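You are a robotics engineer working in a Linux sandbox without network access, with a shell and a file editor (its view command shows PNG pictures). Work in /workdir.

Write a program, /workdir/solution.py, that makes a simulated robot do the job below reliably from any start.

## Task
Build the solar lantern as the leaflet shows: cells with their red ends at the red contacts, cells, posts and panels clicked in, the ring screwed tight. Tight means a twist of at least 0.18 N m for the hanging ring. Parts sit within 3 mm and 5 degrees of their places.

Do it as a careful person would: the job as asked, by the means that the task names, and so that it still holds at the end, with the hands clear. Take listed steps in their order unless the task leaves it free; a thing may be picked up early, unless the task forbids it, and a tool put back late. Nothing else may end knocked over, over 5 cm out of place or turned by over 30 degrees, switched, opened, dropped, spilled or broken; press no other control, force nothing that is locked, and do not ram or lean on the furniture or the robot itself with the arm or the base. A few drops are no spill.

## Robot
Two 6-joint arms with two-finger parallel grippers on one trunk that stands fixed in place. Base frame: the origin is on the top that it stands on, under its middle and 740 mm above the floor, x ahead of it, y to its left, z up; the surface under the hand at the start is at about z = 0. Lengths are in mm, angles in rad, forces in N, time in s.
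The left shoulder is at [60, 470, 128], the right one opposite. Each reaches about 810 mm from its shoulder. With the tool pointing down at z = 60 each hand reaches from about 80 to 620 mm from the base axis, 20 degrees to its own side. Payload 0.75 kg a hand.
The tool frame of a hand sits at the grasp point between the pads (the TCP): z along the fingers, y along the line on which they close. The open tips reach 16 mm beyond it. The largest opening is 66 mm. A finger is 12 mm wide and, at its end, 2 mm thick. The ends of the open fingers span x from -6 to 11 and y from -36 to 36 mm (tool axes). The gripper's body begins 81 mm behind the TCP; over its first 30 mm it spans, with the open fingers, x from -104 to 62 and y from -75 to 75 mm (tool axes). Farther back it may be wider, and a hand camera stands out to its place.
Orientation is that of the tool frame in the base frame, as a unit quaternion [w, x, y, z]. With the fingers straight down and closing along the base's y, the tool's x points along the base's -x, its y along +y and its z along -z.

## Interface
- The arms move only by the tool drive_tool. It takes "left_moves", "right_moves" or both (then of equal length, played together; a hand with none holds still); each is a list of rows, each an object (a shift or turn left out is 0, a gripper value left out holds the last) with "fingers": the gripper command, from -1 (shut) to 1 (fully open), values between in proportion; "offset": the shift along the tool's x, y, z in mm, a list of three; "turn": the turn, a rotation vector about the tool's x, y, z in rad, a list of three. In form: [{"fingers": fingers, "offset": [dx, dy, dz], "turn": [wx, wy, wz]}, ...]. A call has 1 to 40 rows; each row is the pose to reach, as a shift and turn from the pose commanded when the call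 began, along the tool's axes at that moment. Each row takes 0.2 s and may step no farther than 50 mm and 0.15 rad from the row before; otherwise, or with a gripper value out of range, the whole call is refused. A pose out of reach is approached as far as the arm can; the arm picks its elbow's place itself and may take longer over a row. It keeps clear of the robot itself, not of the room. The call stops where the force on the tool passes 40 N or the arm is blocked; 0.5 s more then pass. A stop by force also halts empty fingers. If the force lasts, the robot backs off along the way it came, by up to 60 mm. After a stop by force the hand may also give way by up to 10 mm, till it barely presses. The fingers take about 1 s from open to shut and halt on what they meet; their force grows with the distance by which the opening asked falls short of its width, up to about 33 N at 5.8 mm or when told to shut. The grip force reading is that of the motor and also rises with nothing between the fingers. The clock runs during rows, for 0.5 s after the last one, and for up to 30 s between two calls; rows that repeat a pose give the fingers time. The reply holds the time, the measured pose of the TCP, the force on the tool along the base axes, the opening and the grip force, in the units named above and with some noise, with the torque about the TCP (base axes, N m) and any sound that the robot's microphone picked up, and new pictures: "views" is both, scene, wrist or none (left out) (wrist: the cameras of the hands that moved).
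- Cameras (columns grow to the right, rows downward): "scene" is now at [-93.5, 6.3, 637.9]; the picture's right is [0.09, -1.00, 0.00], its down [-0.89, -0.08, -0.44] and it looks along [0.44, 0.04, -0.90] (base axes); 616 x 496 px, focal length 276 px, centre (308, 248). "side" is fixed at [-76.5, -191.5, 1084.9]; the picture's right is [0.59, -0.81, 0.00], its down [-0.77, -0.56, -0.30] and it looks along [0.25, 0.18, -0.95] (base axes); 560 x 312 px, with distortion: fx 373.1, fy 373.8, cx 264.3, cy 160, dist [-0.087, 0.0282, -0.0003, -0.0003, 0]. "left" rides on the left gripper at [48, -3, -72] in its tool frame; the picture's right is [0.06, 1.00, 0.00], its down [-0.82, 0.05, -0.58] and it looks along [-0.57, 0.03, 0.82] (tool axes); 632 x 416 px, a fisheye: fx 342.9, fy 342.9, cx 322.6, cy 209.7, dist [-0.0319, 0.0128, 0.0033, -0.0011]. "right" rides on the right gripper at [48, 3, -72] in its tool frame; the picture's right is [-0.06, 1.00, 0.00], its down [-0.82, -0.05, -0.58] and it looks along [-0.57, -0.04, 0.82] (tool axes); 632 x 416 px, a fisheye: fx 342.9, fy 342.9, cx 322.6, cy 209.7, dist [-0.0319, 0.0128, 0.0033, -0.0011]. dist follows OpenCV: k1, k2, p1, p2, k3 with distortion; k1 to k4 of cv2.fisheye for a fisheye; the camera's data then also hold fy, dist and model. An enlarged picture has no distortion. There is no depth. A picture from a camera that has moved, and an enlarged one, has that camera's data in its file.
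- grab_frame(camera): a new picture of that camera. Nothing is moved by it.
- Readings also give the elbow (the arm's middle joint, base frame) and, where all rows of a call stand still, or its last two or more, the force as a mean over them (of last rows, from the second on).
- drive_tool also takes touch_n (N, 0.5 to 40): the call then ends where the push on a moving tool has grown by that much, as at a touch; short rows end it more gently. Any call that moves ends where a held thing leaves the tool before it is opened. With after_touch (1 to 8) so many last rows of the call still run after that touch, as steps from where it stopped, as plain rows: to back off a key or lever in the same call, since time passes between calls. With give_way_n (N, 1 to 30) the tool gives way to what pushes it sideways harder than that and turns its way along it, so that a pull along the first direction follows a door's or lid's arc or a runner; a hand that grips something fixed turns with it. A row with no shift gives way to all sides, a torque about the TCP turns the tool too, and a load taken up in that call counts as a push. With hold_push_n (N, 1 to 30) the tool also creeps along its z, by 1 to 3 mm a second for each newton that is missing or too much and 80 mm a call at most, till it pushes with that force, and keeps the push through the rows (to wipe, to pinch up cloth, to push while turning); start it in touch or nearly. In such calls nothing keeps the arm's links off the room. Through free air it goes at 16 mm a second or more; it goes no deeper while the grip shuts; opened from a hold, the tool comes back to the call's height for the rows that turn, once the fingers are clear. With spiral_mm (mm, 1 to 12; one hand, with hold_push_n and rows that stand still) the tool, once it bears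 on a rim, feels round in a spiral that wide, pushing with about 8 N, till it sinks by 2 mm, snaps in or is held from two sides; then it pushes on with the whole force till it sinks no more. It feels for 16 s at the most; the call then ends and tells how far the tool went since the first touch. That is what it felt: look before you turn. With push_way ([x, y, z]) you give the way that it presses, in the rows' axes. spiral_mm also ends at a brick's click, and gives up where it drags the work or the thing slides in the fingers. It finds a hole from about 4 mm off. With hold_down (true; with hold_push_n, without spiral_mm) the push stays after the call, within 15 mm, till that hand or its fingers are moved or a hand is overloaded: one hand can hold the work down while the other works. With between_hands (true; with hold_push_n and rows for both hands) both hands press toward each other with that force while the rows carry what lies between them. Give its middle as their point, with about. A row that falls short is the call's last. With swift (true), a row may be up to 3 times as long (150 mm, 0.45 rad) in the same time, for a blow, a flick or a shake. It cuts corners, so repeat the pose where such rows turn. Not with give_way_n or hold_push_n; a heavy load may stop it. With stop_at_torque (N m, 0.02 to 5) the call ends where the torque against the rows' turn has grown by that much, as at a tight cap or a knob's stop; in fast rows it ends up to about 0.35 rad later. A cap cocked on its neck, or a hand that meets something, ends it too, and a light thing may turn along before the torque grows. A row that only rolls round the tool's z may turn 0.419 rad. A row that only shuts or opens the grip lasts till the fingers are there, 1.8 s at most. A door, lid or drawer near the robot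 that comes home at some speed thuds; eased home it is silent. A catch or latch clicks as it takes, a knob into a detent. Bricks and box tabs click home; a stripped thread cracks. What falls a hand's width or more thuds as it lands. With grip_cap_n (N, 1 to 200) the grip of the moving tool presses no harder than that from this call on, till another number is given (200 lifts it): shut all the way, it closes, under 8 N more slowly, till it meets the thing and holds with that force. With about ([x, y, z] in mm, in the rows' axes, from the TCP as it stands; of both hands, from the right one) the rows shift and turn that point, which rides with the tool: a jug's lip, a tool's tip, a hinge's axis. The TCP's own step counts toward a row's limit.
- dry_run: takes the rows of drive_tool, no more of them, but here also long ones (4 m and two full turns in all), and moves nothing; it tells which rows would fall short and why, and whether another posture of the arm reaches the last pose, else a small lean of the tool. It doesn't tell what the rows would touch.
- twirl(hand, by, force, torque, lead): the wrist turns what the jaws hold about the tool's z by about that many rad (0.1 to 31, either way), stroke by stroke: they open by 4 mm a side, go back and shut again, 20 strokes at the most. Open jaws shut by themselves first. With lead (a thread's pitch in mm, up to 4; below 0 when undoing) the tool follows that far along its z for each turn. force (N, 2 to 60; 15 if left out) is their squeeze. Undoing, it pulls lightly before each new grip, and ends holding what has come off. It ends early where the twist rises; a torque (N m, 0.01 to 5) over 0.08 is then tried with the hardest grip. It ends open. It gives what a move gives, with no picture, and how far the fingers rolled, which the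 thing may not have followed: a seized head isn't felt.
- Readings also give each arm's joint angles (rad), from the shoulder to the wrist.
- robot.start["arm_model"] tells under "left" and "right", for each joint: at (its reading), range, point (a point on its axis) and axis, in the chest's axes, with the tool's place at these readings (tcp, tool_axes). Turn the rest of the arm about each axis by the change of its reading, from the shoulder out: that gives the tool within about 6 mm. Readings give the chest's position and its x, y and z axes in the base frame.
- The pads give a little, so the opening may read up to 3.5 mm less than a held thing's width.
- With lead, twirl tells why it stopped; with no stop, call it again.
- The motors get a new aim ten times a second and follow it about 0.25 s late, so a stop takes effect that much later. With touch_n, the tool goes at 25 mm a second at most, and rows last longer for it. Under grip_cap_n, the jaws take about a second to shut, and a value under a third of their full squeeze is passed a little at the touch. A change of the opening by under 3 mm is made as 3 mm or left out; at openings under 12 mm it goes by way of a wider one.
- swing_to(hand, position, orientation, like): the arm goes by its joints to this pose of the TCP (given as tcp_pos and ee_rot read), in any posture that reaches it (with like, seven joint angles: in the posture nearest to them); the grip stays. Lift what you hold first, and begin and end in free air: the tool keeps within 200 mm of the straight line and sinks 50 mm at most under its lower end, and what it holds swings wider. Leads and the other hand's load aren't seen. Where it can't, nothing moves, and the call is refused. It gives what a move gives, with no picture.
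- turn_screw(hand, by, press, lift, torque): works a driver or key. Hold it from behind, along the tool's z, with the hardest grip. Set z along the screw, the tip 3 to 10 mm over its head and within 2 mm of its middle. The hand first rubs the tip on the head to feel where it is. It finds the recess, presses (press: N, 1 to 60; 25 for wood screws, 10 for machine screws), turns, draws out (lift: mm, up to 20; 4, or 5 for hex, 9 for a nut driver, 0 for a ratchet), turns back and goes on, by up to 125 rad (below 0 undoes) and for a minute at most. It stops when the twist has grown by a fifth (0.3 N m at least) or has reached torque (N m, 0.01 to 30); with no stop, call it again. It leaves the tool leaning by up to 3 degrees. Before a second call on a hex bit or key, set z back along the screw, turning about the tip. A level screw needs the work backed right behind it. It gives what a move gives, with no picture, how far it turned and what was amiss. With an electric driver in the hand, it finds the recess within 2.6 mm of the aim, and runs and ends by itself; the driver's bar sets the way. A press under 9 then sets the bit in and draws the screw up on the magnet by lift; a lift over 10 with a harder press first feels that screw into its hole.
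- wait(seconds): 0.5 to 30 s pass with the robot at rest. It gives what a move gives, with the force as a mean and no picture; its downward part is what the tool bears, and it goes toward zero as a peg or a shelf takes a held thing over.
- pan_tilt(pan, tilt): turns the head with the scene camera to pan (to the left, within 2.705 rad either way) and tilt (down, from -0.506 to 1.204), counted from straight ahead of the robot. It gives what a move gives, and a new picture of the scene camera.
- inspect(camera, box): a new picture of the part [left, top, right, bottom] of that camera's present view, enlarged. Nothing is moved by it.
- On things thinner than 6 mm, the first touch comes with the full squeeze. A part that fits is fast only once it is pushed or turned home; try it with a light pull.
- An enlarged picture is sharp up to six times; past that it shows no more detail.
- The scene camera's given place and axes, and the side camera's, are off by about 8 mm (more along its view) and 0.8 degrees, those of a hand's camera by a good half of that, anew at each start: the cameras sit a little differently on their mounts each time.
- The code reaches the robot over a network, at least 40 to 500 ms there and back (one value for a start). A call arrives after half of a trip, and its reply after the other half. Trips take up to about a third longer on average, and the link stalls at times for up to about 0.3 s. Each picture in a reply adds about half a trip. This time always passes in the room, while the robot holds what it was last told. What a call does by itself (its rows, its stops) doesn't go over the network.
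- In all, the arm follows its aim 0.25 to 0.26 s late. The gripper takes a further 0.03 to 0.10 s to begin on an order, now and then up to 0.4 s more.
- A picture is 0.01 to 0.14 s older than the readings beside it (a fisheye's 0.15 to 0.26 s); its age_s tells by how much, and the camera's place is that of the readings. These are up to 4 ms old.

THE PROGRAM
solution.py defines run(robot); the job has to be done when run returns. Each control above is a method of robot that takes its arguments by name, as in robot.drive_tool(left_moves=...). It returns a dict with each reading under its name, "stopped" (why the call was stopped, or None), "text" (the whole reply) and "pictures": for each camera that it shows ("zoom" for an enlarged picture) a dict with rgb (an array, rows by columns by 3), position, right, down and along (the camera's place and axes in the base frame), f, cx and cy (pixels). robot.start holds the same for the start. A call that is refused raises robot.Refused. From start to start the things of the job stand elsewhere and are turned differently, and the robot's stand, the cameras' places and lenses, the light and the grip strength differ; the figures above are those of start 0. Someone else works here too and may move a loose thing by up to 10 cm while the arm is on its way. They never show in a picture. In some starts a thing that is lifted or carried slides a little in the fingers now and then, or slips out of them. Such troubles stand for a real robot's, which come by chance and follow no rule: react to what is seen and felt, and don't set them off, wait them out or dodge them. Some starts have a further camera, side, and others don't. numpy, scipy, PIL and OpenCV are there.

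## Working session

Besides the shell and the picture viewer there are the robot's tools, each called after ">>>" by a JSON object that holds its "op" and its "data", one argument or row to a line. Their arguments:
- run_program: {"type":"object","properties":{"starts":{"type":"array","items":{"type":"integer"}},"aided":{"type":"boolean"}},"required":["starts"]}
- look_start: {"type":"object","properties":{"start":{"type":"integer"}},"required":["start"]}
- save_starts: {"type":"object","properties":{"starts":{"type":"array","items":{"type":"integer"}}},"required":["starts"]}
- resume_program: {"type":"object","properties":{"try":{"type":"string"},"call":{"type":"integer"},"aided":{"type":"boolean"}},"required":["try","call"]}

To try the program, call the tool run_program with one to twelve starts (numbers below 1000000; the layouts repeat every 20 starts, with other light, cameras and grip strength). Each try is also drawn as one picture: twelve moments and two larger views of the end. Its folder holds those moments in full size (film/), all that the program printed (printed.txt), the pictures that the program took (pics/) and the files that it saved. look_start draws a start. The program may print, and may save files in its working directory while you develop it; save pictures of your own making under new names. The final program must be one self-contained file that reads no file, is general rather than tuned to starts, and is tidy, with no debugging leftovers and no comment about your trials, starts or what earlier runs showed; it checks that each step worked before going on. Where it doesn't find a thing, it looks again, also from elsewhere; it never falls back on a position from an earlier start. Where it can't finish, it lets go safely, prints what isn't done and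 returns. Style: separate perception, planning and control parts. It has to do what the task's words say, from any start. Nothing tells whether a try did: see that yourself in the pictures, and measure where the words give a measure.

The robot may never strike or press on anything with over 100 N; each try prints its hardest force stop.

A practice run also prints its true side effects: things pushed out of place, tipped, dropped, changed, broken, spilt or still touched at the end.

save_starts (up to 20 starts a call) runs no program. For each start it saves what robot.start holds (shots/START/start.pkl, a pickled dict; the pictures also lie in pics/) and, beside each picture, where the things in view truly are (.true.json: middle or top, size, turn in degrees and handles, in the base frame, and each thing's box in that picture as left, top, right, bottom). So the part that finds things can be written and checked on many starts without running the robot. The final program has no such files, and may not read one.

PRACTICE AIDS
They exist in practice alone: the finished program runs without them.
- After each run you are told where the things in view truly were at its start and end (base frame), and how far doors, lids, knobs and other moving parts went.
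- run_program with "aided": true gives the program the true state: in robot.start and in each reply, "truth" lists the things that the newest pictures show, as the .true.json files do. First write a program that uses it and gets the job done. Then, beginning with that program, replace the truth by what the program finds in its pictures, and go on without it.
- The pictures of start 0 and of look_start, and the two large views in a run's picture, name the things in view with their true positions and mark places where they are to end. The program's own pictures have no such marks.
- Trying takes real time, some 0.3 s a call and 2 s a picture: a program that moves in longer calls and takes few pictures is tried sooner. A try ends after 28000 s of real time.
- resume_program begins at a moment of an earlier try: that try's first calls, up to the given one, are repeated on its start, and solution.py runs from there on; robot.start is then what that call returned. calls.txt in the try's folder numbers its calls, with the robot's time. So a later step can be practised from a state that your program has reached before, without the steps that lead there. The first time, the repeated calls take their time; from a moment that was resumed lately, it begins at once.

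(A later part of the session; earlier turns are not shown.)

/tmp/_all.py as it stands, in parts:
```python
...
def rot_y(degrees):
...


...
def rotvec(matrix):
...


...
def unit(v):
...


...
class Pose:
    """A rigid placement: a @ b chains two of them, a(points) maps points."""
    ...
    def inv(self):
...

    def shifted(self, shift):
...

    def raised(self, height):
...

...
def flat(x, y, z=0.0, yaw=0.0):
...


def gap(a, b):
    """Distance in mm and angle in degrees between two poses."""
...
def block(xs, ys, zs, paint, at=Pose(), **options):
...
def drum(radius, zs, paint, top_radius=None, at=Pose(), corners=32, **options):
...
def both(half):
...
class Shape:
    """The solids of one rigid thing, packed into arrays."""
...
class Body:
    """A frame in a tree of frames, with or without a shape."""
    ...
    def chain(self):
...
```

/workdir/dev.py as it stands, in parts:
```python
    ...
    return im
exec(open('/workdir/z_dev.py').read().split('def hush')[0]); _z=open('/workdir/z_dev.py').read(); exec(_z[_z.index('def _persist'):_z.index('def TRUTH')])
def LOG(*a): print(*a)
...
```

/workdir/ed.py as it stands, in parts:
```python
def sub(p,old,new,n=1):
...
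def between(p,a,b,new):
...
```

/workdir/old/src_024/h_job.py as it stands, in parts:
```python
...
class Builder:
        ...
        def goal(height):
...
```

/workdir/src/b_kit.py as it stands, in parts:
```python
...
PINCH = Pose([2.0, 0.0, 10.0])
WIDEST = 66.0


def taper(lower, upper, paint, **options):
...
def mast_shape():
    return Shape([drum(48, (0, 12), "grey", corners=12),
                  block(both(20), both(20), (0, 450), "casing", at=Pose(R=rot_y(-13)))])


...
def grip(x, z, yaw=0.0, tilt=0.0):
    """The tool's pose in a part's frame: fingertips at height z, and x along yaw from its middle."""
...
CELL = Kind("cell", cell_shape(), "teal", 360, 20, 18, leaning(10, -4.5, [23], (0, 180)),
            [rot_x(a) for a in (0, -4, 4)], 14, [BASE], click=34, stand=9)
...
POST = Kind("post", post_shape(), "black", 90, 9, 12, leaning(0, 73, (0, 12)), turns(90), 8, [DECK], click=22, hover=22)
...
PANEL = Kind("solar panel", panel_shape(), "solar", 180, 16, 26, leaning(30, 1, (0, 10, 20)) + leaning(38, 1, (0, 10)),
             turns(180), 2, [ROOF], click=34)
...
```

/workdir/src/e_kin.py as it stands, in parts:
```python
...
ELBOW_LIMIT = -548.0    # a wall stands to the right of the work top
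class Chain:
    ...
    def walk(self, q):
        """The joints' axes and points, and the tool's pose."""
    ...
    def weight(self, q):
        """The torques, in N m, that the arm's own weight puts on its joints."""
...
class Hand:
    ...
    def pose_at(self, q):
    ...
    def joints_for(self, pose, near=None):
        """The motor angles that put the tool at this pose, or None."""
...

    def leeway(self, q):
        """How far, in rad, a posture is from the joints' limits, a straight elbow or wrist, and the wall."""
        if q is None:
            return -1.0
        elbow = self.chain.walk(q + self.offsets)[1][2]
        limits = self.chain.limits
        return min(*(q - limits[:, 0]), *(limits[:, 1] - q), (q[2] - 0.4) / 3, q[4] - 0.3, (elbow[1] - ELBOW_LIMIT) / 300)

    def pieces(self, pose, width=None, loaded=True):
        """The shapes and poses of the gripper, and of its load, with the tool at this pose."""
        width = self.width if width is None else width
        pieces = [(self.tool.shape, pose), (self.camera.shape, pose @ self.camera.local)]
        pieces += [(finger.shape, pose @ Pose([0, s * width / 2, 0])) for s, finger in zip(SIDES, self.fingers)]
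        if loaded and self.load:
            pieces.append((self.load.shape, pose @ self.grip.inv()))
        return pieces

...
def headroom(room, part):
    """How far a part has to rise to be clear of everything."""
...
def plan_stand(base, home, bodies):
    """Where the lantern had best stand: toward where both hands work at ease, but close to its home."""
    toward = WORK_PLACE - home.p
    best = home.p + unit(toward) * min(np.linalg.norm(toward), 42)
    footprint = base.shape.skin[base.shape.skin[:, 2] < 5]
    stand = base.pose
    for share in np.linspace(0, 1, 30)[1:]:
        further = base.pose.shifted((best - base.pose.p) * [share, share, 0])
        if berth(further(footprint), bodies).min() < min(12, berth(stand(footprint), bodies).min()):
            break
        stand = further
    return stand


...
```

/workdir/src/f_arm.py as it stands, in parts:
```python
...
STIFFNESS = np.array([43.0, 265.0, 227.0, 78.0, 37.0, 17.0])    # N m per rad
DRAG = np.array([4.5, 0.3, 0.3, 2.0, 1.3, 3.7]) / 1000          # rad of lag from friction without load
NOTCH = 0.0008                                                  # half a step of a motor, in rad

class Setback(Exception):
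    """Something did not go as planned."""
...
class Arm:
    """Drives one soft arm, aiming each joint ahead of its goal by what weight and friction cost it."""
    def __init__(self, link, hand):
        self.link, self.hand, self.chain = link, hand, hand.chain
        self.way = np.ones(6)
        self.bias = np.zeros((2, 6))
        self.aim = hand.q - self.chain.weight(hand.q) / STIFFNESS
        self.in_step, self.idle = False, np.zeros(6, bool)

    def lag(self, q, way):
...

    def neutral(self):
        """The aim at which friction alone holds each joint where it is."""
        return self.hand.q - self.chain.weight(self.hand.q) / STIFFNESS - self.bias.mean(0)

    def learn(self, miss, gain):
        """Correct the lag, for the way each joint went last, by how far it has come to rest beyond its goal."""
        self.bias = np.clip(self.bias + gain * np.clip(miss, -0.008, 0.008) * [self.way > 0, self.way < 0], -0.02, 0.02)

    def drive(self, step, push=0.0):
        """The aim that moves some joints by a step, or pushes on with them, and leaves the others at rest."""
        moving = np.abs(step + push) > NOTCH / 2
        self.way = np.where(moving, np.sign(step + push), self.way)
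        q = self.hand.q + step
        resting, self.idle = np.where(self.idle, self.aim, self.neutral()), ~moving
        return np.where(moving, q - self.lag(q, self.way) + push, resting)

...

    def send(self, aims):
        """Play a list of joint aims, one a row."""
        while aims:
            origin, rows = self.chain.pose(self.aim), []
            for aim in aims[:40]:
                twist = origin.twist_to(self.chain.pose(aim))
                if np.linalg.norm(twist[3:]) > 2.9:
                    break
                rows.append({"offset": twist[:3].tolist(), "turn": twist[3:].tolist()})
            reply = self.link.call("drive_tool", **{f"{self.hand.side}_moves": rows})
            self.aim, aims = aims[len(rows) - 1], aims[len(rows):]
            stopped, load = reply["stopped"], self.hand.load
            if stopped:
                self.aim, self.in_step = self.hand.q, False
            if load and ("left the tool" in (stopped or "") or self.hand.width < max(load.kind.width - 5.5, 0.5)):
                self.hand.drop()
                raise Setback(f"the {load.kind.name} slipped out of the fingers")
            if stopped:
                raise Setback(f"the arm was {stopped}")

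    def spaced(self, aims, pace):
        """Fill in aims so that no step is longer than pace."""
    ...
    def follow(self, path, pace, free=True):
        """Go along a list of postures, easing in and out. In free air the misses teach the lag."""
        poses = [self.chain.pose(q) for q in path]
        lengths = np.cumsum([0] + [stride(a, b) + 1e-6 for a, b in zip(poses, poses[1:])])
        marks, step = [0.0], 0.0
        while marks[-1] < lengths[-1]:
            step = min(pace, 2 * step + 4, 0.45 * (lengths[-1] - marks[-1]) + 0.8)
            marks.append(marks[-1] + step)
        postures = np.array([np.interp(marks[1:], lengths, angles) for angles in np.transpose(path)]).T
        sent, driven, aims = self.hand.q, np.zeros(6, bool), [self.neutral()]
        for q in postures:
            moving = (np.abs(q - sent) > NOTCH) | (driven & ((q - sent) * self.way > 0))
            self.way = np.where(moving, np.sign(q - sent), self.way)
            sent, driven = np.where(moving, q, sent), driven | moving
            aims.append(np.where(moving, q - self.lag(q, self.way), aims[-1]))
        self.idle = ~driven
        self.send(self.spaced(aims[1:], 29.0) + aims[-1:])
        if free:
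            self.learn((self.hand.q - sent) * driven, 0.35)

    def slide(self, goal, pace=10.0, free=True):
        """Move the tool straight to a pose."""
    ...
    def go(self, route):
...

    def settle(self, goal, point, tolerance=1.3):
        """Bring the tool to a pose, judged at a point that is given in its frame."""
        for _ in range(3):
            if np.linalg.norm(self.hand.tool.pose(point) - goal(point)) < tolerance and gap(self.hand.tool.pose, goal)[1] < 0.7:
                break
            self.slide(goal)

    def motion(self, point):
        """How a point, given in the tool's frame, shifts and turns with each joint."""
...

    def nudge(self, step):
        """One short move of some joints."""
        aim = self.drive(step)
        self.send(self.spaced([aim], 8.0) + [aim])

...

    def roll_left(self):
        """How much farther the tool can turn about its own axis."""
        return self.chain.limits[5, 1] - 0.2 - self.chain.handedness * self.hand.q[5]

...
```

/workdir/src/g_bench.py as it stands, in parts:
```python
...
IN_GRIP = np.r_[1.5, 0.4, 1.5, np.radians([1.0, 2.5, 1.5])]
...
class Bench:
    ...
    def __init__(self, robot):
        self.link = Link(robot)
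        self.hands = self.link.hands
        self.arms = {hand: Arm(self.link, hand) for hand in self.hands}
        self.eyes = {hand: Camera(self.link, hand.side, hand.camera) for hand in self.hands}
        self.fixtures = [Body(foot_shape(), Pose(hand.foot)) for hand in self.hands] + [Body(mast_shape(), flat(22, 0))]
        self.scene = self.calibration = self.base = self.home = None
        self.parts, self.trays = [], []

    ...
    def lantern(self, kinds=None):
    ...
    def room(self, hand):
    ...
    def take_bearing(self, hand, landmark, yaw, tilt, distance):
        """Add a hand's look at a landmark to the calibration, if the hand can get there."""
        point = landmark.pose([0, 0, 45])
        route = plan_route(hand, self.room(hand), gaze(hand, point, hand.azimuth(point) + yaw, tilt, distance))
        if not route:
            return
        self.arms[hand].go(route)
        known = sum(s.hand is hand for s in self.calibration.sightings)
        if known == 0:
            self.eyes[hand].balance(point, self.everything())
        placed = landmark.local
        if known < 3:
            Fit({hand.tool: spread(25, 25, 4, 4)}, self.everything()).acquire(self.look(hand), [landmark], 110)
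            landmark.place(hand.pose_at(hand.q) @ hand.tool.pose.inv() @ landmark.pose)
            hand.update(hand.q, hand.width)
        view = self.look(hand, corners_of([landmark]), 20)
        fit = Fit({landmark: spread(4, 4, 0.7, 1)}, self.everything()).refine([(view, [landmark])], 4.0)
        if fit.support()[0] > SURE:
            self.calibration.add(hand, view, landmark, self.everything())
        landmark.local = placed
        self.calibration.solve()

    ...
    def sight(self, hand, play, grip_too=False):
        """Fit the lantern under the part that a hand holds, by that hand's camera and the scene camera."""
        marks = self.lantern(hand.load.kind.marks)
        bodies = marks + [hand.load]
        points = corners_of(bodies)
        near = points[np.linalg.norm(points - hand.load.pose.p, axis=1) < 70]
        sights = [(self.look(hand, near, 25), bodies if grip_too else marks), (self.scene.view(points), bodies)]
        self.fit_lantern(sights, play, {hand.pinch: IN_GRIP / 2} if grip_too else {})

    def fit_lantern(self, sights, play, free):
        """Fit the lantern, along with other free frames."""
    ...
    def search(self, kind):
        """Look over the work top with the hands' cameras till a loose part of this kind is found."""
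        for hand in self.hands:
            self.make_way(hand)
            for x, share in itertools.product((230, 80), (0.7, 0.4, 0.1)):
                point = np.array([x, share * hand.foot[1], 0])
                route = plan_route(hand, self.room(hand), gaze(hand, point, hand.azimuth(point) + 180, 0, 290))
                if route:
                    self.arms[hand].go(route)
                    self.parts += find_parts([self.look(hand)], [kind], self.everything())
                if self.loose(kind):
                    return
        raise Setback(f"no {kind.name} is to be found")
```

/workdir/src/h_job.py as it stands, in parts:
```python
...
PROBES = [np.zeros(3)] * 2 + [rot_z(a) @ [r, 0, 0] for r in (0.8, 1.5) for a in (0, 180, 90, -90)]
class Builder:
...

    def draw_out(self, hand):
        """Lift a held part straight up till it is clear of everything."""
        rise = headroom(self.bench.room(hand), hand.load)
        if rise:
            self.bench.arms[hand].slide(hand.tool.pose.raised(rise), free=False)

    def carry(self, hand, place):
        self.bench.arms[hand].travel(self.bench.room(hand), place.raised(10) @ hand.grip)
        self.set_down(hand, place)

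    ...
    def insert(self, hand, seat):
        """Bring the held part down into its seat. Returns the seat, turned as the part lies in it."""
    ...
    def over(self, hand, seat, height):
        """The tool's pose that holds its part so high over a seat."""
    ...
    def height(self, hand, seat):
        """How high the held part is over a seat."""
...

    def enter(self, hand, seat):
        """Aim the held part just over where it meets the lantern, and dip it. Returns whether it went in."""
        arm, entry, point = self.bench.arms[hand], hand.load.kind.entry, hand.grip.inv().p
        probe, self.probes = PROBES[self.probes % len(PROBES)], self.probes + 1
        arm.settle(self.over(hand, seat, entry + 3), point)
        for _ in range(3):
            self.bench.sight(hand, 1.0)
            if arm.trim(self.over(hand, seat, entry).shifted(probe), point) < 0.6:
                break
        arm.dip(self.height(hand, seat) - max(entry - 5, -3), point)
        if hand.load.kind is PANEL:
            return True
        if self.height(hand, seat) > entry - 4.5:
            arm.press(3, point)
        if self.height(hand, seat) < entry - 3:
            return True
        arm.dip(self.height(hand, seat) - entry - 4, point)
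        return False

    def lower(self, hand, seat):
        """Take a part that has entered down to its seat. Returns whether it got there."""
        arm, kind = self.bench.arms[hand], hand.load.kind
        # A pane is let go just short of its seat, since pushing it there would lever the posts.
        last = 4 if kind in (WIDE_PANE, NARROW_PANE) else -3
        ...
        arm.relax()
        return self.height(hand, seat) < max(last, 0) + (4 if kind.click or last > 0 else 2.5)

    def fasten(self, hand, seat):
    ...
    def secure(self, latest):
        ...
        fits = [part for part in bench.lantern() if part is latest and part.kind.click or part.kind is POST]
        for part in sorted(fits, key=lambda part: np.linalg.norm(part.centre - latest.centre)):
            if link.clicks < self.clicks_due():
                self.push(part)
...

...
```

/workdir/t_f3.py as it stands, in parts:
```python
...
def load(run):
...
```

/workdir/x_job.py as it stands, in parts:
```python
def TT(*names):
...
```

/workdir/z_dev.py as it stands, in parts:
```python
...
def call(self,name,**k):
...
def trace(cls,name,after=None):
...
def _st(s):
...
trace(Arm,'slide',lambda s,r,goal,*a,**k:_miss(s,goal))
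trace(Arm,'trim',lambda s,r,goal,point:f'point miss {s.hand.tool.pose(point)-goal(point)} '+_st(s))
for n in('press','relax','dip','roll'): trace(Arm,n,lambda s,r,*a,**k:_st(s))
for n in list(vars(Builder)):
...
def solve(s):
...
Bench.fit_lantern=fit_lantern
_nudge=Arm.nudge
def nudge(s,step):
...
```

```bash
cd /workdir && cat ed.py && cp -r src src_bak_036 && cat > e1.py <<'E'
from ed import *
F='f_arm.py'
sub(F,"""        self.bias = np.zeros((2, 6))
""","""        self.bias, self.droop = np.zeros((2, 6)), DROOP
""")
sub(F,"""NOTCH = 0.0008  ""","""DROOP = np.array([0, 0, 0, 0, -0.002, 0])                       # rad by which a freed joint rests off its aim
NOTCH = 0.0008  """)
between(F,"    def neutral(self):","    def learn(",'''    def neutral(self, step=0.0):
        """The aim that bears just the arm's weight, where it is or a step further on."""
        q = self.hand.q + step
        return q - self.chain.weight(q) / STIFFNESS - self.droop

''')
between(F,"    def drive(self","    def send(",'''    def driven(self, step, joints, push=0.0):
        """The aim for a step or a push, in which only these joints are driven through their friction."""
        moving = np.isin(range(6), joints) & (np.abs(step + push) > NOTCH / 2)
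        self.way = np.where(moving, np.sign(step + push), self.way)
        q = self.hand.q + step
        return np.where(moving, q - self.lag(q, self.way), self.neutral(step)) + push

    def synchronise(self):
        """After a stop the commanded pose is uncertain; in free air, command it outright."""
        if not self.in_step:
            aim = self.neutral()
            pose = self.chain.pose(aim)
            *xyz, w = Rotation.from_matrix(pose.R).as_quat().tolist()
            like = np.insert(aim, 2, 0.0).tolist()
            with contextlib.suppress(Setback):
                self.link.call("swing_to", hand=self.hand.side, position=pose.p.tolist(), orientation=[w, *xyz], like=like)
                self.aim, self.in_step = aim, True

''')
sub(F,"""        self.in_step, self.idle = False, np.zeros(6, bool)
""","""        self.in_step = False
""")
sub(F,"""            stopped, load = reply["stopped"], self.hand.load
""","""            stopped, load = reply["stopped"] or ("at the end of its reach" * ("out of reach" in reply["text"])), self.hand.load
""")
sub(F,"""("left the tool" in (stopped or "") or""","""("left the tool" in stopped or""")
sub(F,"""        self.idle = ~driven
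""","")
between(F,"    def nudge(self","    def roll_left(",'''    def hover(self, goal, point, height):
        """Go to where a dip by the shoulder takes the tool to a pose, and a point that rides with it so far down."""
        q = self.hand.joints_for(goal, self.hand.q)
        if q is None:
            raise Setback("a pose is out of reach")
        self.settle(self.hand.pose_at(q + SHOULDER * height / self.motion(point)[2, 1]), point)

    def dip(self, goal, point, height):
        """Lower a point by the shoulder, to some height over its goal, and steer it there with the wrist.

        While the shoulder moves, the wrist's joints are shaken free of their friction and settle close to their aims."""
        pose, J, step = self.hand.tool.pose, self.motion(point), np.zeros(6)
        miss = np.r_[goal(point) - pose(point), rotvec(goal.R @ pose.R.T)[2]]
        step[[1, 3, 4, 5]] = np.linalg.solve(J[[0, 1, 2, 5]][:, [1, 3, 4, 5]], miss)
        step += SHOULDER * height / J[2, 1]
        wanted, aim = self.hand.q + step, self.driven(step, [1, 5])
        self.send(self.spaced([aim], 8.0) + [aim])
        if height > 0:
            self.droop = self.droop + [0, 0, 0, 0.5, 0.5, 0] * np.clip(self.hand.q - wanted, -0.008, 0.008)

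    def press(self, force, point, sideways=(0, 0)):
        """Push down at a point, given in the tool's frame, and keep pushing. Only the shoulder goes along."""
        aim = self.driven(np.zeros(6), [1], np.r_[sideways, -force] @ self.motion(point)[:3] / 1000 / STIFFNESS)
        self.send(self.spaced([aim], 3.0) + [aim] * 2)

    def relax(self):
        """Take the force off the tool without moving it."""
        self.send(self.spaced([self.neutral()], 6.0))

''')
sub(F,"""NOTCH = 0.0008  ""","""SHOULDER = np.eye(6)[1]
NOTCH = 0.0008  """)
K='e_kin.py'
between(K,"    def leeway(self","    def pieces(",'''    def leeway(self, q):
        """How far, in rad, a posture is from the joints' limits, a straight elbow or wrist, the wall and the mast."""
        if q is None:
            return -1.0
        points, limits = self.chain.walk(q + self.offsets)[1], self.chain.limits
        forearm = np.linspace(points[2], points[4], 5)
        mast = np.linalg.norm(np.cross(forearm - MAST.p, MAST.R[:, 2]), axis=1).min()
        spare = min(points[2][1] - ELBOW_LIMIT, mast - 110)
        return min(*(q - limits[:, 0]), *(limits[:, 1] - q), (q[2] - 0.4) / 3, q[4] - 0.3, spare / 300)

''')
sub(K,"""    best = home.p + unit(toward) * min(np.linalg.norm(toward), 42)
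""","""    best = home.p + unit(toward) * np.clip(42, np.linalg.norm(toward) - 30, np.linalg.norm(toward))
""")
B='b_kit.py'
sub(B,"""WIDEST = 66.0
""","""WIDEST = 66.0
MAST = Pose([22, 0, 0], rot_y(-13))
""")
sub(B,"""    return Shape([drum(48, (0, 12), "grey", corners=12),
                  block(both(20), both(20), (0, 450), "casing", at=Pose(R=rot_y(-13)))])""","""    return Shape([drum(48, (0, 12), "grey", at=Pose(MAST.p), corners=12), block(both(20), both(20), (0, 450), "casing", at=MAST)])""")
G='g_bench.py'
sub(G,"[Body(mast_shape(), flat(22, 0))]","[Body(mast_shape())]")
sub(G,"""        if not route:
            return
        self.arms[hand].go(route)
        known""","""        if not route or not self.arms[hand].reaches(route):
            return
        known""")
sub(G,"""                if route:
                    self.arms[hand].go(route)
                    self.parts""","""                if route and self.arms[hand].reaches(route):
                    self.parts""")
sub(F,"""    def settle(self""",'''    def reaches(self, route):
        """Try a route with an empty hand. Returns whether it got to the end."""
        with contextlib.suppress(Setback):
            self.go(route)
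            return True
        return False

    def settle(self''')
sub(G,'''        """Fit the lantern under the part that a hand holds, by that hand's camera and the scene camera."""
        marks = self.lantern(hand.load.kind.marks)
''','''        """Fit the lantern under the part that a hand holds, by that hand's camera and the scene camera.

        Returns by how much that changes the place of the part over the lantern."""
        marks, before = self.lantern(hand.load.kind.marks), self.base.pose.inv() @ hand.load.pose
''')
sub(G,'''{hand.pinch: IN_GRIP / 2} if grip_too else {})
''','''{hand.pinch: IN_GRIP / 2} if grip_too else {})
        return gap(before, self.base.pose.inv() @ hand.load.pose)[0]
''')
J='h_job.py'
between(J,"    def enter(self","    def lower(",'''    def enter(self, hand, seat):
        """Aim the held part just over where it meets the lantern, and dip it. Returns whether it went in."""
        bench, kind = self.bench, hand.load.kind
        arm, probe = bench.arms[hand], PROBES[self.probes % len(PROBES)]

        def aim():
            return self.over(hand, seat, kind.entry).shifted(probe), hand.grip.inv().p

        for attempt in range(3):
            arm.hover(*aim(), 11)
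            arm.dip(*aim(), 7)
            if bench.sight(hand, 1.0, grip_too=self.probes > 0 == attempt) < 2.5:
                break
        arm.dip(*aim(), 3.5)
        self.probes += 1
        for _ in range(2):
            arm.dip(*aim(), -4.5)
            if kind is PANEL or self.height(hand, seat) < kind.entry - 2.8:
                return True
        arm.slide(hand.tool.pose.raised(10), free=False)
        return False

''')
sub(J,"""        return self.height(hand, seat) < max(last, 0) + (4 if kind.click or last > 0 else 2.5)
""","""        return self.height(hand, seat) < (7 if kind in (CELL, PANEL) else 4 if kind is POST else 8 if last > 0 else 2.5)
""")
between(J,"    def draw_out(","    def carry(",'''    def draw_out(self, hand):
        """Lift a held part straight up till it is clear of everything, as far as the arm reaches."""
        lifts = [hand.tool.pose.raised(rise) for rise in range(headroom(self.bench.room(hand), hand.load), 0, -5)]
        for pose in itertools.islice((pose for pose in lifts if hand.leeway(hand.joints_for(pose, hand.q)) > -0.04), 1):
            self.bench.arms[hand].slide(pose, free=False)

''')
sub(J,"""        for part in sorted(fits, key=lambda part: np.linalg.norm(part.centre - latest.centre)):
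""","""        for part in sorted(fits, key=lambda part: np.linalg.norm(part.centre - latest.centre)) * 2:
""")
E
python3 e1.py && python3 - <<'E'
import re
s=open('/workdir/z_dev.py').read()
s=s.replace("""trace(Arm,'trim',lambda s,r,goal,point:f'point miss {s.hand.tool.pose(point)-goal(point)} '+_st(s))
for n in('press','relax','dip','roll')""","""trace(Arm,'dip',lambda s,r,goal,point,h:f'h{h} miss {s.hand.tool.pose(point)-goal(point)} droop{s.droop[3:5]*1e3} '+_st(s))
for n in('press','relax','roll')""")
a=s.index('_nudge=Arm.nudge'); b=s.index('def TT(')
s=s[:a]+s[b:]
open('/workdir/z_dev.py','w').write(s)
E
python3 build.py z_dev.py x_job.py; sed -n 1,229p src/d_find.py
```

```text
def sub(p,old,new,n=1):
    s=open('/workdir/src/'+p).read(); assert s.count(old)>=1,(p,old[:60]); assert n!=1 or s.count(old)==1,(p,'multi',old[:60]); open('/workdir/src/'+p,'w').write(s.replace(old,new))
def between(p,a,b,new):
    s=open('/workdir/src/'+p).read(); i=s.index(a); j=s.index(b,i) if b else len(s); open('/workdir/src/'+p,'w').write(s[:i]+new+s[j:])
2378 lines


# ---------------------------------------------------------------- perception: cameras and their calibration

TABLE_GREY = np.array([135.0, 140.0, 142.0])


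def camera_pose(picture):
    return Pose(picture["position"], from_axes(picture["right"], picture["down"], picture["along"]))


class Camera:
    """One of the robot's cameras, with its colours balanced on the bare table."""

    def __init__(self, link, name, body):
        self.link, self.name, self.body = link, name, body
        self.whole = View(link.robot.start["pictures"][name], body)
        self.gain = np.ones(3)

    def balance(self, around, others):
        view = self.view()
        points = np.array(around) * [1, 1, 0] + np.vstack([circle(r, 0) for r in (80, 95, 110)])
        pixels = view.project(points)
        bare = view.inside(pixels, 3) & (cast(others, self.body.pose.p, view.rays(pixels))[3] < 0)
        if bare.sum() > 10:
            self.gain = self.gain * TABLE_GREY / np.median(view.colours(pixels[bare])[:, 0], axis=0)

    def view(self, points=None, margin=12):
        """A new picture, enlarged to the given points if that shows them better."""
        box = None
        if points is not None:
            size = np.array([self.whole.width, self.whole.height])
            pixels = np.clip(self.whole.project(points), 0, size)
            middle, half = (pixels.min(0) + pixels.max(0)) / 2, np.maximum(np.ptp(pixels, axis=0) / 2 + margin, 40)
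            box = np.r_[np.maximum(middle - half, 0), np.minimum(middle + half, size)].astype(int)
        if box is None or max(box[2:] - box[:2]) > 440:
            picture = self.link.call("grab_frame", camera=self.name)["pictures"][self.name]
        else:
            picture = self.link.call("inspect", camera=self.name, box=box.tolist())["pictures"]["zoom"]
        return View(dict(picture, rgb=picture["rgb"] * self.gain), self.body)


def corners_of(bodies):
    return np.vstack([body.pose(body.shape.vertices) for body in bodies])


@dataclass
class Sighting:
    """A landmark's pose in a camera's frame; hand is None for the scene camera."""
    hand: object
    q: np.ndarray
    landmark: Body
    seen: Pose
    whitening: np.ndarray


class Calibration:
    """Finds the joints' offsets and the cameras' mounts from sightings of things that lie flat."""

    def __init__(self, hands, scene):
        self.hands, self.scene = hands, scene
        self.given = [hand.mount for hand in hands] + [scene.local]
        self.values = np.zeros(30)
        self.apply(self.values)
        self.sightings, self.tips = [], []

    def add(self, hand, view, landmark, others):
        """Fit a landmark that is closely placed already, and keep what the view says of it."""
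        fit = Fit({landmark: spread(30, 30, 4, 4)}, others)
        before = fit.state()
        fit.refine([(view, [landmark])], 0.8)
        covariance = fit.covariance + np.diag(spread(0.25, 0.35, 0.2, 0.08) ** 2)
        self.sightings.append(Sighting(hand, hand and hand.q, landmark, view.camera.pose.inv() @ landmark.pose,
                                       np.linalg.cholesky(np.linalg.inv(covariance)).T))
        fit.restore(before)

    def add_fingers(self, hand):
        """Keep where the hand's camera, as it is mounted now, sees the fingertips."""
        tips = FINGERTIP + [[0, s * WIDEST / 2, 0] for s in SIDES]
        self.tips.append((hand, tips, hand.camera.local.inv()(tips)))

    def apply(self, values):
        for hand, given, own in zip(self.hands, self.given, values[:24].reshape(2, 12)):
            hand.offsets, hand.camera.local = own[:6], given.nudged(own[6:])
            hand.update(hand.q, hand.width)
        self.scene.local = self.given[2].nudged(values[24:30])

    def solve(self):
        """Returns each sighting's miss, in standard deviations."""
        landmarks = list({s.landmark: None for s in self.sightings})
        starts = [flat(*part.pose.p[:2], part.kind.rest, part.pose.yaw) for part in landmarks]
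        arm = np.r_[np.full(6, 0.04), spread(4, 5, 0.5, 0.5)]
        scale = np.r_[arm, arm, spread(8, 14, 0.9, 0.9), np.tile([60, 60, 0.3], len(starts))]

        def misses(scaled):
            values = scaled * scale
            self.apply(values)
            for landmark, start, (x, y, yaw) in zip(landmarks, starts, values[30:].reshape(-1, 3)):
                landmark.place(start.nudged([x, y, 0, 0, 0, yaw]))
            rows = []
            for s in self.sightings:
                eye = s.hand.pose_at(s.q) @ s.hand.camera.local if s.hand else self.scene.pose
                rows.append(s.whitening @ s.landmark.pose.twist_to(eye @ s.seen))
            rows += [(hand.camera.local(seen) - tips).ravel() / 0.3 for hand, tips, seen in self.tips]
            return np.concatenate(rows + [scaled])

        result = least_squares(misses, np.r_[self.values, np.zeros(3 * len(starts))] / scale,
                               loss="soft_l1", f_scale=2.0, max_nfev=20, ftol=1e-3)
        rest = misses(result.x)
        self.values = (result.x * scale)[:30]
        return np.linalg.norm(rest[:6 * len(self.sightings)].reshape(-1, 6), axis=1) / np.sqrt(6)


# ---------------------------------------------------------------- perception: finding things


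class Part(Body):
    def __init__(self, kind, pose):
        super().__init__(kind.shape, pose)
        self.kind = kind


def likeness(tones, wanted):
    """From 0 to 1, how like the wanted tones these are."""
    chroma = 0.13 + 0.3 * np.linalg.norm(wanted[..., 1:], axis=-1)
    miss = tones - wanted
    brightness = np.where(miss[..., 0] < 0, 0.42, 0.3)     # shadows darken
    return np.exp(-0.5 * ((miss[..., 0] / brightness) ** 2 + (miss[..., 1:] ** 2).sum(-1) / chroma ** 2))


def filling(view, body, others):
    """How well the colours inside a body's outline match its paints."""
    pixels = view.project(body.pose(body.shape.vertices))
    low, high = np.maximum(pixels.min(0), 0), np.minimum(pixels.max(0), [view.width - 1, view.height - 1])
    if (high - low).min() < 3:
        return 0.0
    grid = np.stack(np.meshgrid(*np.linspace(low, high, 36).T), -1).reshape(-1, 2)
    _, wanted, spreads, met = cast([body] + [b for b in others if b is not body], view.camera.pose.p, view.rays(grid))
    if (met == 0).sum() < 10:
        return 0.0
    seen, wanted = tone(view.colours(grid[met == 0])[:, 0]), wanted[met == 0]
    even = np.abs(seen[:, 0] - wanted[:, 0] - np.median(seen[:, 0] - wanted[:, 0])) < 0.15 * spreads[met == 0]
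    return float(likeness(seen, wanted).mean() * (0.4 + 0.6 * even.mean()))


def in_workspace(points):
    return (points[..., 0] > -60) & (points[..., 0] < 620) & (np.abs(points[..., 1]) < 480)


def yaw_variants(body, angles):
    """Twists that turn a body about the vertical."""
    return [(body, np.r_[0, 0, 0, body.pose.R[2] * np.radians(a)]) for a in angles if a]


def redness(view, part, pose):
    """How red the picture is where the part's red pieces would be."""
    pieces = [solid.vertices.mean(0) for solid in part.shape.solids if solid.paint in ("red", "rust")]
    return tone(view.colours(view.project(pose(pieces)))[:, 0])[:, 1].mean()


def sweep(view, kind, rest, others):
    """Slide a kind's outline, turned every way, over each patch of a view that has its colour and no known body.

    Returns (score, pose) of the likeliest places."""
    middle = rest(kind.shape.centre * [1, 1, 0] + [0, 0, np.median(kind.shape.skin[:, 2])])
    grid = np.stack(np.meshgrid(np.arange(0, view.width, 4), np.arange(0, view.height, 4)), -1).reshape(-1, 2)
    colour = likeness(tone(view.colours(grid)[:, 0]), tone(0.85 * np.array(PAINTS[kind.key][:3])))
    grid = grid[(colour > 0.3) & in_workspace(view.on_level(grid, middle[2]))]
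    grid = grid[cast(others, view.camera.pose.p, view.rays(grid))[3] < 0]
    patches, counts = np.unique(grid // (4 * SLIDE), axis=0, return_counts=True)
    period = np.clip(kind.period if rest.lean < 1 else 180, 1, 180)
    step = np.clip(900 / np.ptp(rest(kind.shape.vertices), axis=0)[:2].max(), 6, 23)
    found = []
    for anchor in (patches[counts > 3] + 0.5) * 4 * SLIDE:
        for yaw in np.linspace(-period / 2, period / 2, int(period / step) + 1, endpoint=False):
            def lying_at(pixel):
                return Pose(view.on_level(pixel, middle[2])[0] - rot_z(yaw) @ middle, rot_z(yaw)) @ rest

            trial = Body(kind.shape, lying_at(anchor))
            for score, shift in Fit({trial: spread()}, []).shifts(view, [trial], 2 * SLIDE, 3)[1]:
                if np.abs(grid - (anchor + shift)).max(1).min() < 14:
                    found.append((score, lying_at(anchor + shift)))
    return found


def confirm(view, part, others, doubt=0.7):
    """Fit a part that lies within some millimetres of where it is placed; returns how well it matches."""
    def refined(play):
        return Fit({part: standing(part, 10, doubt, 15)}, others).refine([(view, [part])], play)

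    refined(6.0)
    if part.kind.period > 180:
        part.local = max([part.local, part.local @ flat(0, 0, 0, 180)], key=lambda pose: redness(view, part, pose))
    return refined(2.0).support()[0] * np.sqrt(filling(view, part, others))


def standing(part, across, height, yaw):
    """How far a part that stands on something level may be from where it is believed to be."""
    return spread(across, height, 0.3, yaw * (part.kind.period > 0)) + np.radians([0, 0, 0, part.kind.wobble, 0, 0])


def facing(views, body):
    """The view that shows a body nearest to its middle."""
    return min(views, key=lambda view: np.linalg.norm(view.project(body.centre) - [view.width / 2, view.height / 2]))


def overlap(a, b):
    return min(one.shape.clearance(one.pose.inv()(two.pose(two.shape.skin))).min() for one, two in ((a, b), (b, a))) < 2


def find_parts(views, kinds, others, doubt=0.7):
    """Look for one part for each entry of kinds; returns those that were found."""
    found, missing = [], list(kinds)
    for _ in range(2):
        candidates, known = [], others + found
        for kind in dict.fromkeys(missing):
            places = [(score, pose, view) for view in views for score, pose in sweep(view, kind, flat(0, 0, kind.rest), known)]
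            tried = []
            for _, pose, view in sorted(places, key=lambda entry: -entry[0]):
                part = Part(kind, pose)
                if (len(tried) < 4 + 2 * missing.count(kind) and view.inside(view.project(corners_of([part]))).mean() > 0.7
                        and all(np.linalg.norm(part.centre - other.centre) > (20 if match > 0.55 else 4) for match, other in tried)):
                    tried.append((confirm(view, part, known, doubt), part))
            candidates += tried
        for match, part in sorted(candidates, key=lambda entry: -entry[0]):
            if match > 0.42 and part.kind in missing and not any(overlap(part, other) for other in found):
                missing.remove(part.kind)
                found.append(part)
    return foundTraceback (most recent call last):
  File "<stdin>", line 6, in <module>
ValueError: substring not found
```

```bash
cd /workdir && python3 - <<'E'
s=open('/workdir/z_dev.py').read()
s=s.replace("""trace(Arm,'trim',lambda s,r,goal,point:f'point miss {s.hand.tool.pose(point)-goal(point)} '+_st(s))
for n in('press','relax','dip','roll')""","""trace(Arm,'dip',lambda s,r,goal,point,h:f'miss {s.hand.tool.pose(point)-goal(point)} droop{s.droop[3:5]*1e3} '+_st(s))
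for n in('press','relax','roll')""")
a=s.index('_nudge=Arm.nudge')
open('/workdir/z_dev.py','w').write(s[:a])
E
python3 build.py z_dev.py x_job.py; python3 ov.py 031_start38 195-200 c3 s0.6; ls runs/031_start38/k | grep -i pane | head -20;  ls runs/031_start34/k | grep -i pane | head; ls runs/031_start29/k | grep -i pane | head -30
```

```text
2373 lines
0589_track_pane.pkl
0601_track_pane.pkl
0606_track_pane.pkl
0618_track_pane.pkl
0630_track_pane.pkl
0666_track_pane.pkl
0674_track_pane.pkl
0678_track_pane.pkl
0747_track_pane.pkl
0813_track_pane.pkl
0818_track_pane.pkl
0827_track_pane.pkl
0831_track_pane.pkl
0875_track_pane.pkl
0941_track_pane.pkl
0673_track_pane.pkl
0681_track_pane.pkl
0685_track_pane.pkl
0714_track_pane.pkl
0722_track_pane.pkl
0726_track_pane.pkl
0771_track_pane.pkl
0779_track_pane.pkl
0783_track_pane.pkl
0853_track_pane.pkl
0861_track_pane.pkl
0865_track_pane.pkl
0909_track_pane.pkl
0931_track_pane.pkl
0979_track_pane.pkl
1006_track_pane.pkl
1053_track_pane.pkl
1078_track_pane.pkl
1112_track_pane.pkl
```

View /workdir/v/a.png

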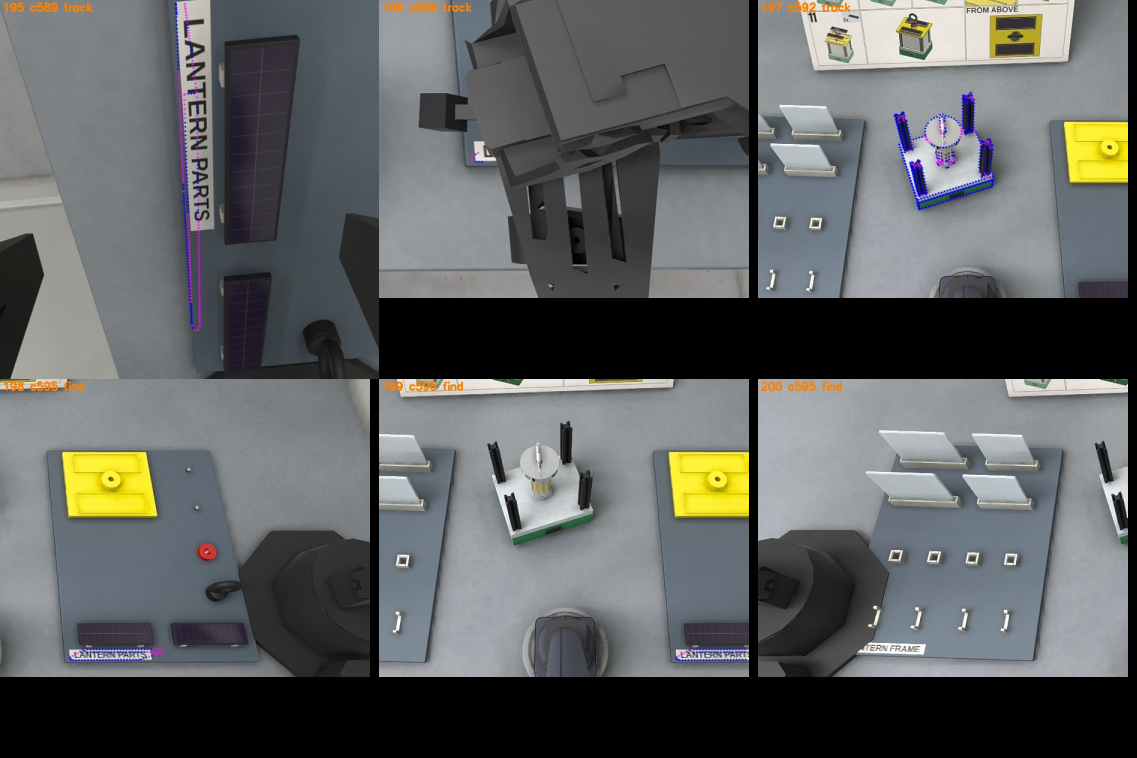

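```bash
cd /workdir && grep -n "track.*pane" runs/031_start38/log.txt runs/031_start34/log.txt runs/031_start29/log.txt | sed 's/runs.031_start//; s/log.txt:[0-9]*://; s/  */ /g' | cut -c1-210; grep -h "found" runs/031_start38/log.txt | cut -c1-600 | head -4
```

```text
38/[589 971s] track wide pane [195, 196] 0.39/134 0.75/6 | 0.46/146 0.00/0 | 0.41/107 0.66/4 | 0.50/172 0.55/5 WIDE => 1.8 1.5 -0.0 |1.1 0.1 -1.5
38/[601 1004s] track wide pane [201, 202] 0.40/137 0.66/6 | 0.56/187 0.00/0 | 0.41/104 0.62/5 | 0.50/173 0.75/6 WIDE => -6.4 -9.4 1.0 |-1.3 0.1 0.1
38/[606 1009s] track wide pane [203, 204] 0.45/111 0.40/6 | 0.45/166 0.00/0 | 0.24/86 0.93/13 | 0.48/175 0.42/8 WIDE => 0.8 0.9 0.1 |-0.1 0.0 0.1
38/[618 1042s] track wide pane [209, 210] 0.44/150 0.66/6 | 0.55/176 0.00/0 | 0.41/104 0.66/6 | 0.50/175 0.67/6 WIDE => -0.8 1.5 0.0 |1.3 -0.1 -1.6
38/[630 1075s] track wide pane [215, 216] 0.37/128 0.64/9 | 0.51/173 0.52/16 | 0.33/112 0.80/8 | 0.49/171 0.73/8 WIDE => 13.0 3.1 4.7 |2.6 0.0 -0.2
34/[666 884s] track wide pane [207, 208] 0.83/283 0.94/262 | 0.82/285 0.30/84 | 0.34/115 0.79/217 | 0.74/157 0.84/235 => -1.0 3.0 0.3 |-0.1 -0.4 0.2
34/[674 894s] track wide pane [209, 210] 0.94/220 0.43/101 => -0.7 -0.3 -0.8 |0.3 -0.4 0.7
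34/[678 901s] track wide pane [211, 212] 0.63/160 0.67/158 | 0.64/162 0.68/157 | 0.63/164 0.71/174 | 0.65/166 0.68/158 => 0.6 0.3 -1.1 |0.6 0.6 -1.0
34/[747 966s] track wide pane [230, 231] 0.65/168 0.76/184 | 0.66/169 0.72/174 | 0.63/165 0.77/184 | 0.66/170 0.76/184 => -0.1 -0.0 -0.3 |-0.2 -1.2 0.1
34/[813 1049s] track wide pane [242, 243] 0.60/200 0.91/246 | 0.93/328 0.64/175 | 0.03/7 0.93/249 | 0.72/273 0.38/101 WIDE => -2.8 8.0 8.6 |1.6 -0.4 0.6
34/[818 1054s] track wide pane [244, 245] 0.89/314 0.90/246 | 0.98/252 0.86/236 | 0.47/112 0.93/251 | 0.98/247 0.74/204 => -1.7 -3.3 -0.3 |-1.8 -0.1 -0.3
34/[827 1065s] track wide pane [246, 247] 0.86/203 0.73/173 | 0.88/190 0.56/130 | 0.88/195 0.76/179 | 0.82/183 0.48/113 => 1.3 0.0 1.9 |0.7 -0.4 -0.1
34/[831 1076s] track wide pane [248, 249] 0.80/167 0.75/156 | 0.82/168 0.66/141 | 0.84/168 0.73/155 | 0.82/166 0.73/155 => 2.3 -0.1 1.5 |0.0 0.7 -0.1
34/[875 1121s] track wide pane [261, 262] 0.79/175 0.79/143 | 0.83/176 0.74/138 | 0.75/171 0.78/134 | 0.82/175 0.77/147 => -0.3 -0.0 0.5 |-0.0 -2.4 -0.0
34/[941 1184s] track wide pane [280, 281] 0.79/176 0.73/125 | 0.83/179 0.65/128 | 0.75/173 0.71/116 | 0.78/175 0.70/124 => -0.2 0.0 -0.5 |-0.0 -3.1 0.0
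34/[997 1238s] track wide pane [297, 298] 0.80/174 0.67/142 | 0.82/177 0.60/122 | 0.83/179 0.67/148 | 0.84/260 0.49/101 => 1.0 0.0 0.8 |-0.3 -2.0 -0.1
34/[1033 1277s] track narrow pane [309, 310] 0.92/293 0.87/149 | 0.91/305 0.85/141 | 0.52/168 0.86/143 | 1.00/323 0.51/90 => -0.4 1.8 1.1 |-1.3 0.0 0.1
34/[1041 1287s] track narrow pane [311, 312] 0.74/169 0.65/100 | 0.72/223 0.40/55 | 0.75/172 0.64/97 | 0.70/214 0.44/61 => -1.5 -0.2 0.6 |0.9 -0.8 -0.0
34/[1045 1296s] track narrow pane [313, 314] 0.66/151 0.85/102 | 0.58/142 0.75/87 | 0.66/154 0.86/101 | 0.39/84 0.04/4 => 1.8 0.1 -1.2 |-0.8 0.2 0.0
34/[1093 1346s] track narrow pane [325, 326] 0.91/297 0.96/172 | 1.00/225 0.50/89 | 0.41/134 0.91/153 | 0.95/318 0.27/48 => -1.4 2.6 0.6 |-0.6 -0.3 0.3
34/[1103 1358s] track narrow pane [327, 328] 0.74/180 0.93/137 | 0.86/184 0.37/55 | 0.74/182 0.91/132 | 0.74/186 0.73/106 => 0.6 -0.0 -0.9 |-0.1 0.6 -0.0
34/[1107 1365s] track narrow pane [329, 330] 0.69/166 0.24/7 | 0.68/164 0.25/7 | 0.66/161 0.21/6 | 0.69/164 0.25/7 => -0.0 -0.0 0.5 |-0.0 0.1 0.0
29/[673 899s] track wide pane [210, 211] 0.89/297 0.91/251 | 0.97/362 0.36/100 | 0.85/321 0.90/248 | 0.92/301 0.86/234 => -1.3 1.4 0.7 |-0.8 -0.2 0.0
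29/[681 909s] track wide pane [212, 213] 0.79/210 0.77/180 | 0.80/213 0.79/186 | 0.79/212 0.79/186 | 0.78/208 0.78/184 => -0.5 0.0 -1.7 |0.2 -0.5 -0.3
29/[685 917s] track wide pane [214, 215] 0.68/178 0.80/216 | 0.71/250 0.66/180 | 0.67/176 0.79/215 | 0.67/174 0.81/220 => 0.5 0.0 0.3 |0.0 0.5 -0.1
29/[714 950s] track wide pane [224, 225] 0.78/256 0.89/238 | 0.90/263 0.79/214 | 0.36/91 0.89/240 | 0.91/264 0.78/213 => 0.0 2.8 0.3 |-0.4 -0.6 0.9
29/[722 960s] track wide pane [226, 227] 0.85/296 0.73/170 | 0.77/204 0.68/159 | 0.79/271 0.78/182 | 0.78/199 0.68/159 => -1.5 -0.1 -0.3 |0.7 -2.4 0.3
29/[726 971s] track wide pane [228, 229] 0.68/176 0.70/161 | 0.68/178 0.70/163 | 0.66/173 0.70/161 | 0.73/257 0.61/144 => -0.8 0.2 -0.7 |-0.5 1.6 -0.7
29/[771 1017s] track narrow pane [240, 241] 0.89/277 0.96/170 | 0.96/312 0.60/99 | 0.65/206 0.83/137 | 0.73/159 0.93/161 => -1.4 0.9 0.5 |-0.9 -0.5 1.4
29/[779 1027s] track narrow pane [242, 243] 0.80/185 0.74/106 | 0.81/261 0.06/7 | 0.91/174 0.71/106 | 0.79/183 0.76/109 WIDE => -0.9 -0.3 5.0 |0.2 -0.7 0.5
29/[783 1035s] track narrow pane [244, 245] 0.64/147 0.88/111 | 0.67/161 0.87/110 | 0.63/148 0.90/113 | 0.64/151 0.88/111 => 1.1 0.3 -4.3 |0.1 -0.8 -0.8
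29/[853 1138s] track narrow pane [252, 253] 0.96/295 0.97/176 => -1.1 2.4 0.5 |-0.2 -0.6 1.6
29/[861 1148s] track narrow pane [254, 255] 0.77/177 0.74/114 | 0.74/173 0.39/56 | 0.93/207 0.67/110 WIDE => 0.8 -0.5 14.8 |0.9 0.0 -0.2
29/[865 1156s] track narrow pane [256, 257] 0.57/97 0.88/106 | 0.66/161 0.31/45 | 0.57/117 0.91/108 | 0.57/138 0.33/45 => -0.8 0.1 -0.3 |-1.0 -1.5 0.1
29/[909 1200s] track narrow pane [267, 268] 0.49/87 0.88/115 | 0.72/210 0.81/135 | 0.68/159 0.84/144 | 0.68/134 0.83/116 WIDE => -3.0 0.4 1.2 |1.6 16.1 1.4
29/[931 1233s] track narrow pane [274, 275] 0.67/166 0.50/76 | 0.72/181 0.32/58 | 0.78/80 0.82/103 | 0.64/161 0.46/70 WIDE => 5.7 -0.3 -0.0 |-1.1 20.8 -2.0
29/[979 1283s] track narrow pane [285, 286] 0.90/151 0.85/125 | 0.74/177 0.85/146 | 0.76/177 0.85/146 | 0.82/144 0.79/114 => 0.1 0.4 -0.6 |0.5 -1.0 -0.1
29/[1006 1314s] track narrow pane [294, 295] 0.55/93 0.85/130 | 0.54/148 0.55/108 | 0.47/95 0.82/151 | 0.48/82 0.86/132 => 0.0 0.0 -0.2 |0.1 0.0 0.1
29/[1053 1365s] track narrow pane [305, 306] 0.48/81 0.71/93 | 0.57/111 0.78/97 | 0.55/114 0.75/111 | 0.49/82 0.79/96 WIDE => 1.3 -0.2 -4.2 |0.3 1.7 0.3
29/[1078 1394s] track narrow pane [314, 315] 0.49/88 0.76/113 | 0.56/120 0.77/116 | 0.53/118 0.74/123 | 0.52/106 0.73/110 WIDE => -5.4 -0.7 0.3 |0.5 7.7 1.2
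29/[1112 1431s] track narrow pane [325, 326] 0.69/133 0.79/123 | 0.67/117 0.82/122 | 0.61/139 0.79/132 | 0.69/136 0.78/122 => -0.9 -0.3 1.1 |0.2 1.0 0.5
[9 9s] found 3 of 3 [1, 2, 3] deck(101.7,-205.5,-0.5 y-89.7 l0.3); base(215.0,23.1,-5.1 y-71.2 l0.7); roof(229.4,-205.8,-3.5 y-90.0 l0.6)
[13 9s] found 1 of 1 [7] leaflet(381.7,42.7,13.4 y2.9 l0.1)
[92 182s] found 16 of 16 [52, 53, 54] solar panel(18.4,-190.9,16.4 y-90.0 l0.2); wide pane(203.2,342.4,7.9 y-91.9 l1.0); solar panel(18.3,-306.9,16.1 y-89.9 l0.3); narrow pane(260.5,228.7,8.0 y-92.3 l0.3); narrow pane(198.8,230.7,8.0 y-92.1 l0.8); ring(71.8,-329.2,8.0 y-90.4 l0.0); seal(126.7,-329.0,7.9 y-0.5 l0.0); cell(35.8,235.2,19.9 y-92.0 l0.1); mirror cone(191.3,-328.6,8.0 y-0.5 l0.0); cell(39.8,346.1,20.1 y-92.0 l0.1); post(119.6,313.6,8.9 y-1.9 l0.3); LED column(251.4,-329.1,7.8 y-1.9 l0.2); post(117.9,263.5,8.8 y-0.1 l0.5); post(121.6,364.3,8.8 y-2.6 l0.3); wide pane(-9.2,-176.7,8.0 y
[595 982s]   found 1 of 1 [198, 199, 200] wide pane(-9.2,-176.9,8.0 y-90.1 l1.6)
```

```bash
cd /workdir && python3 ov.py 031_start29 252-257 c3 s0.8
```

```text
(no output)
```

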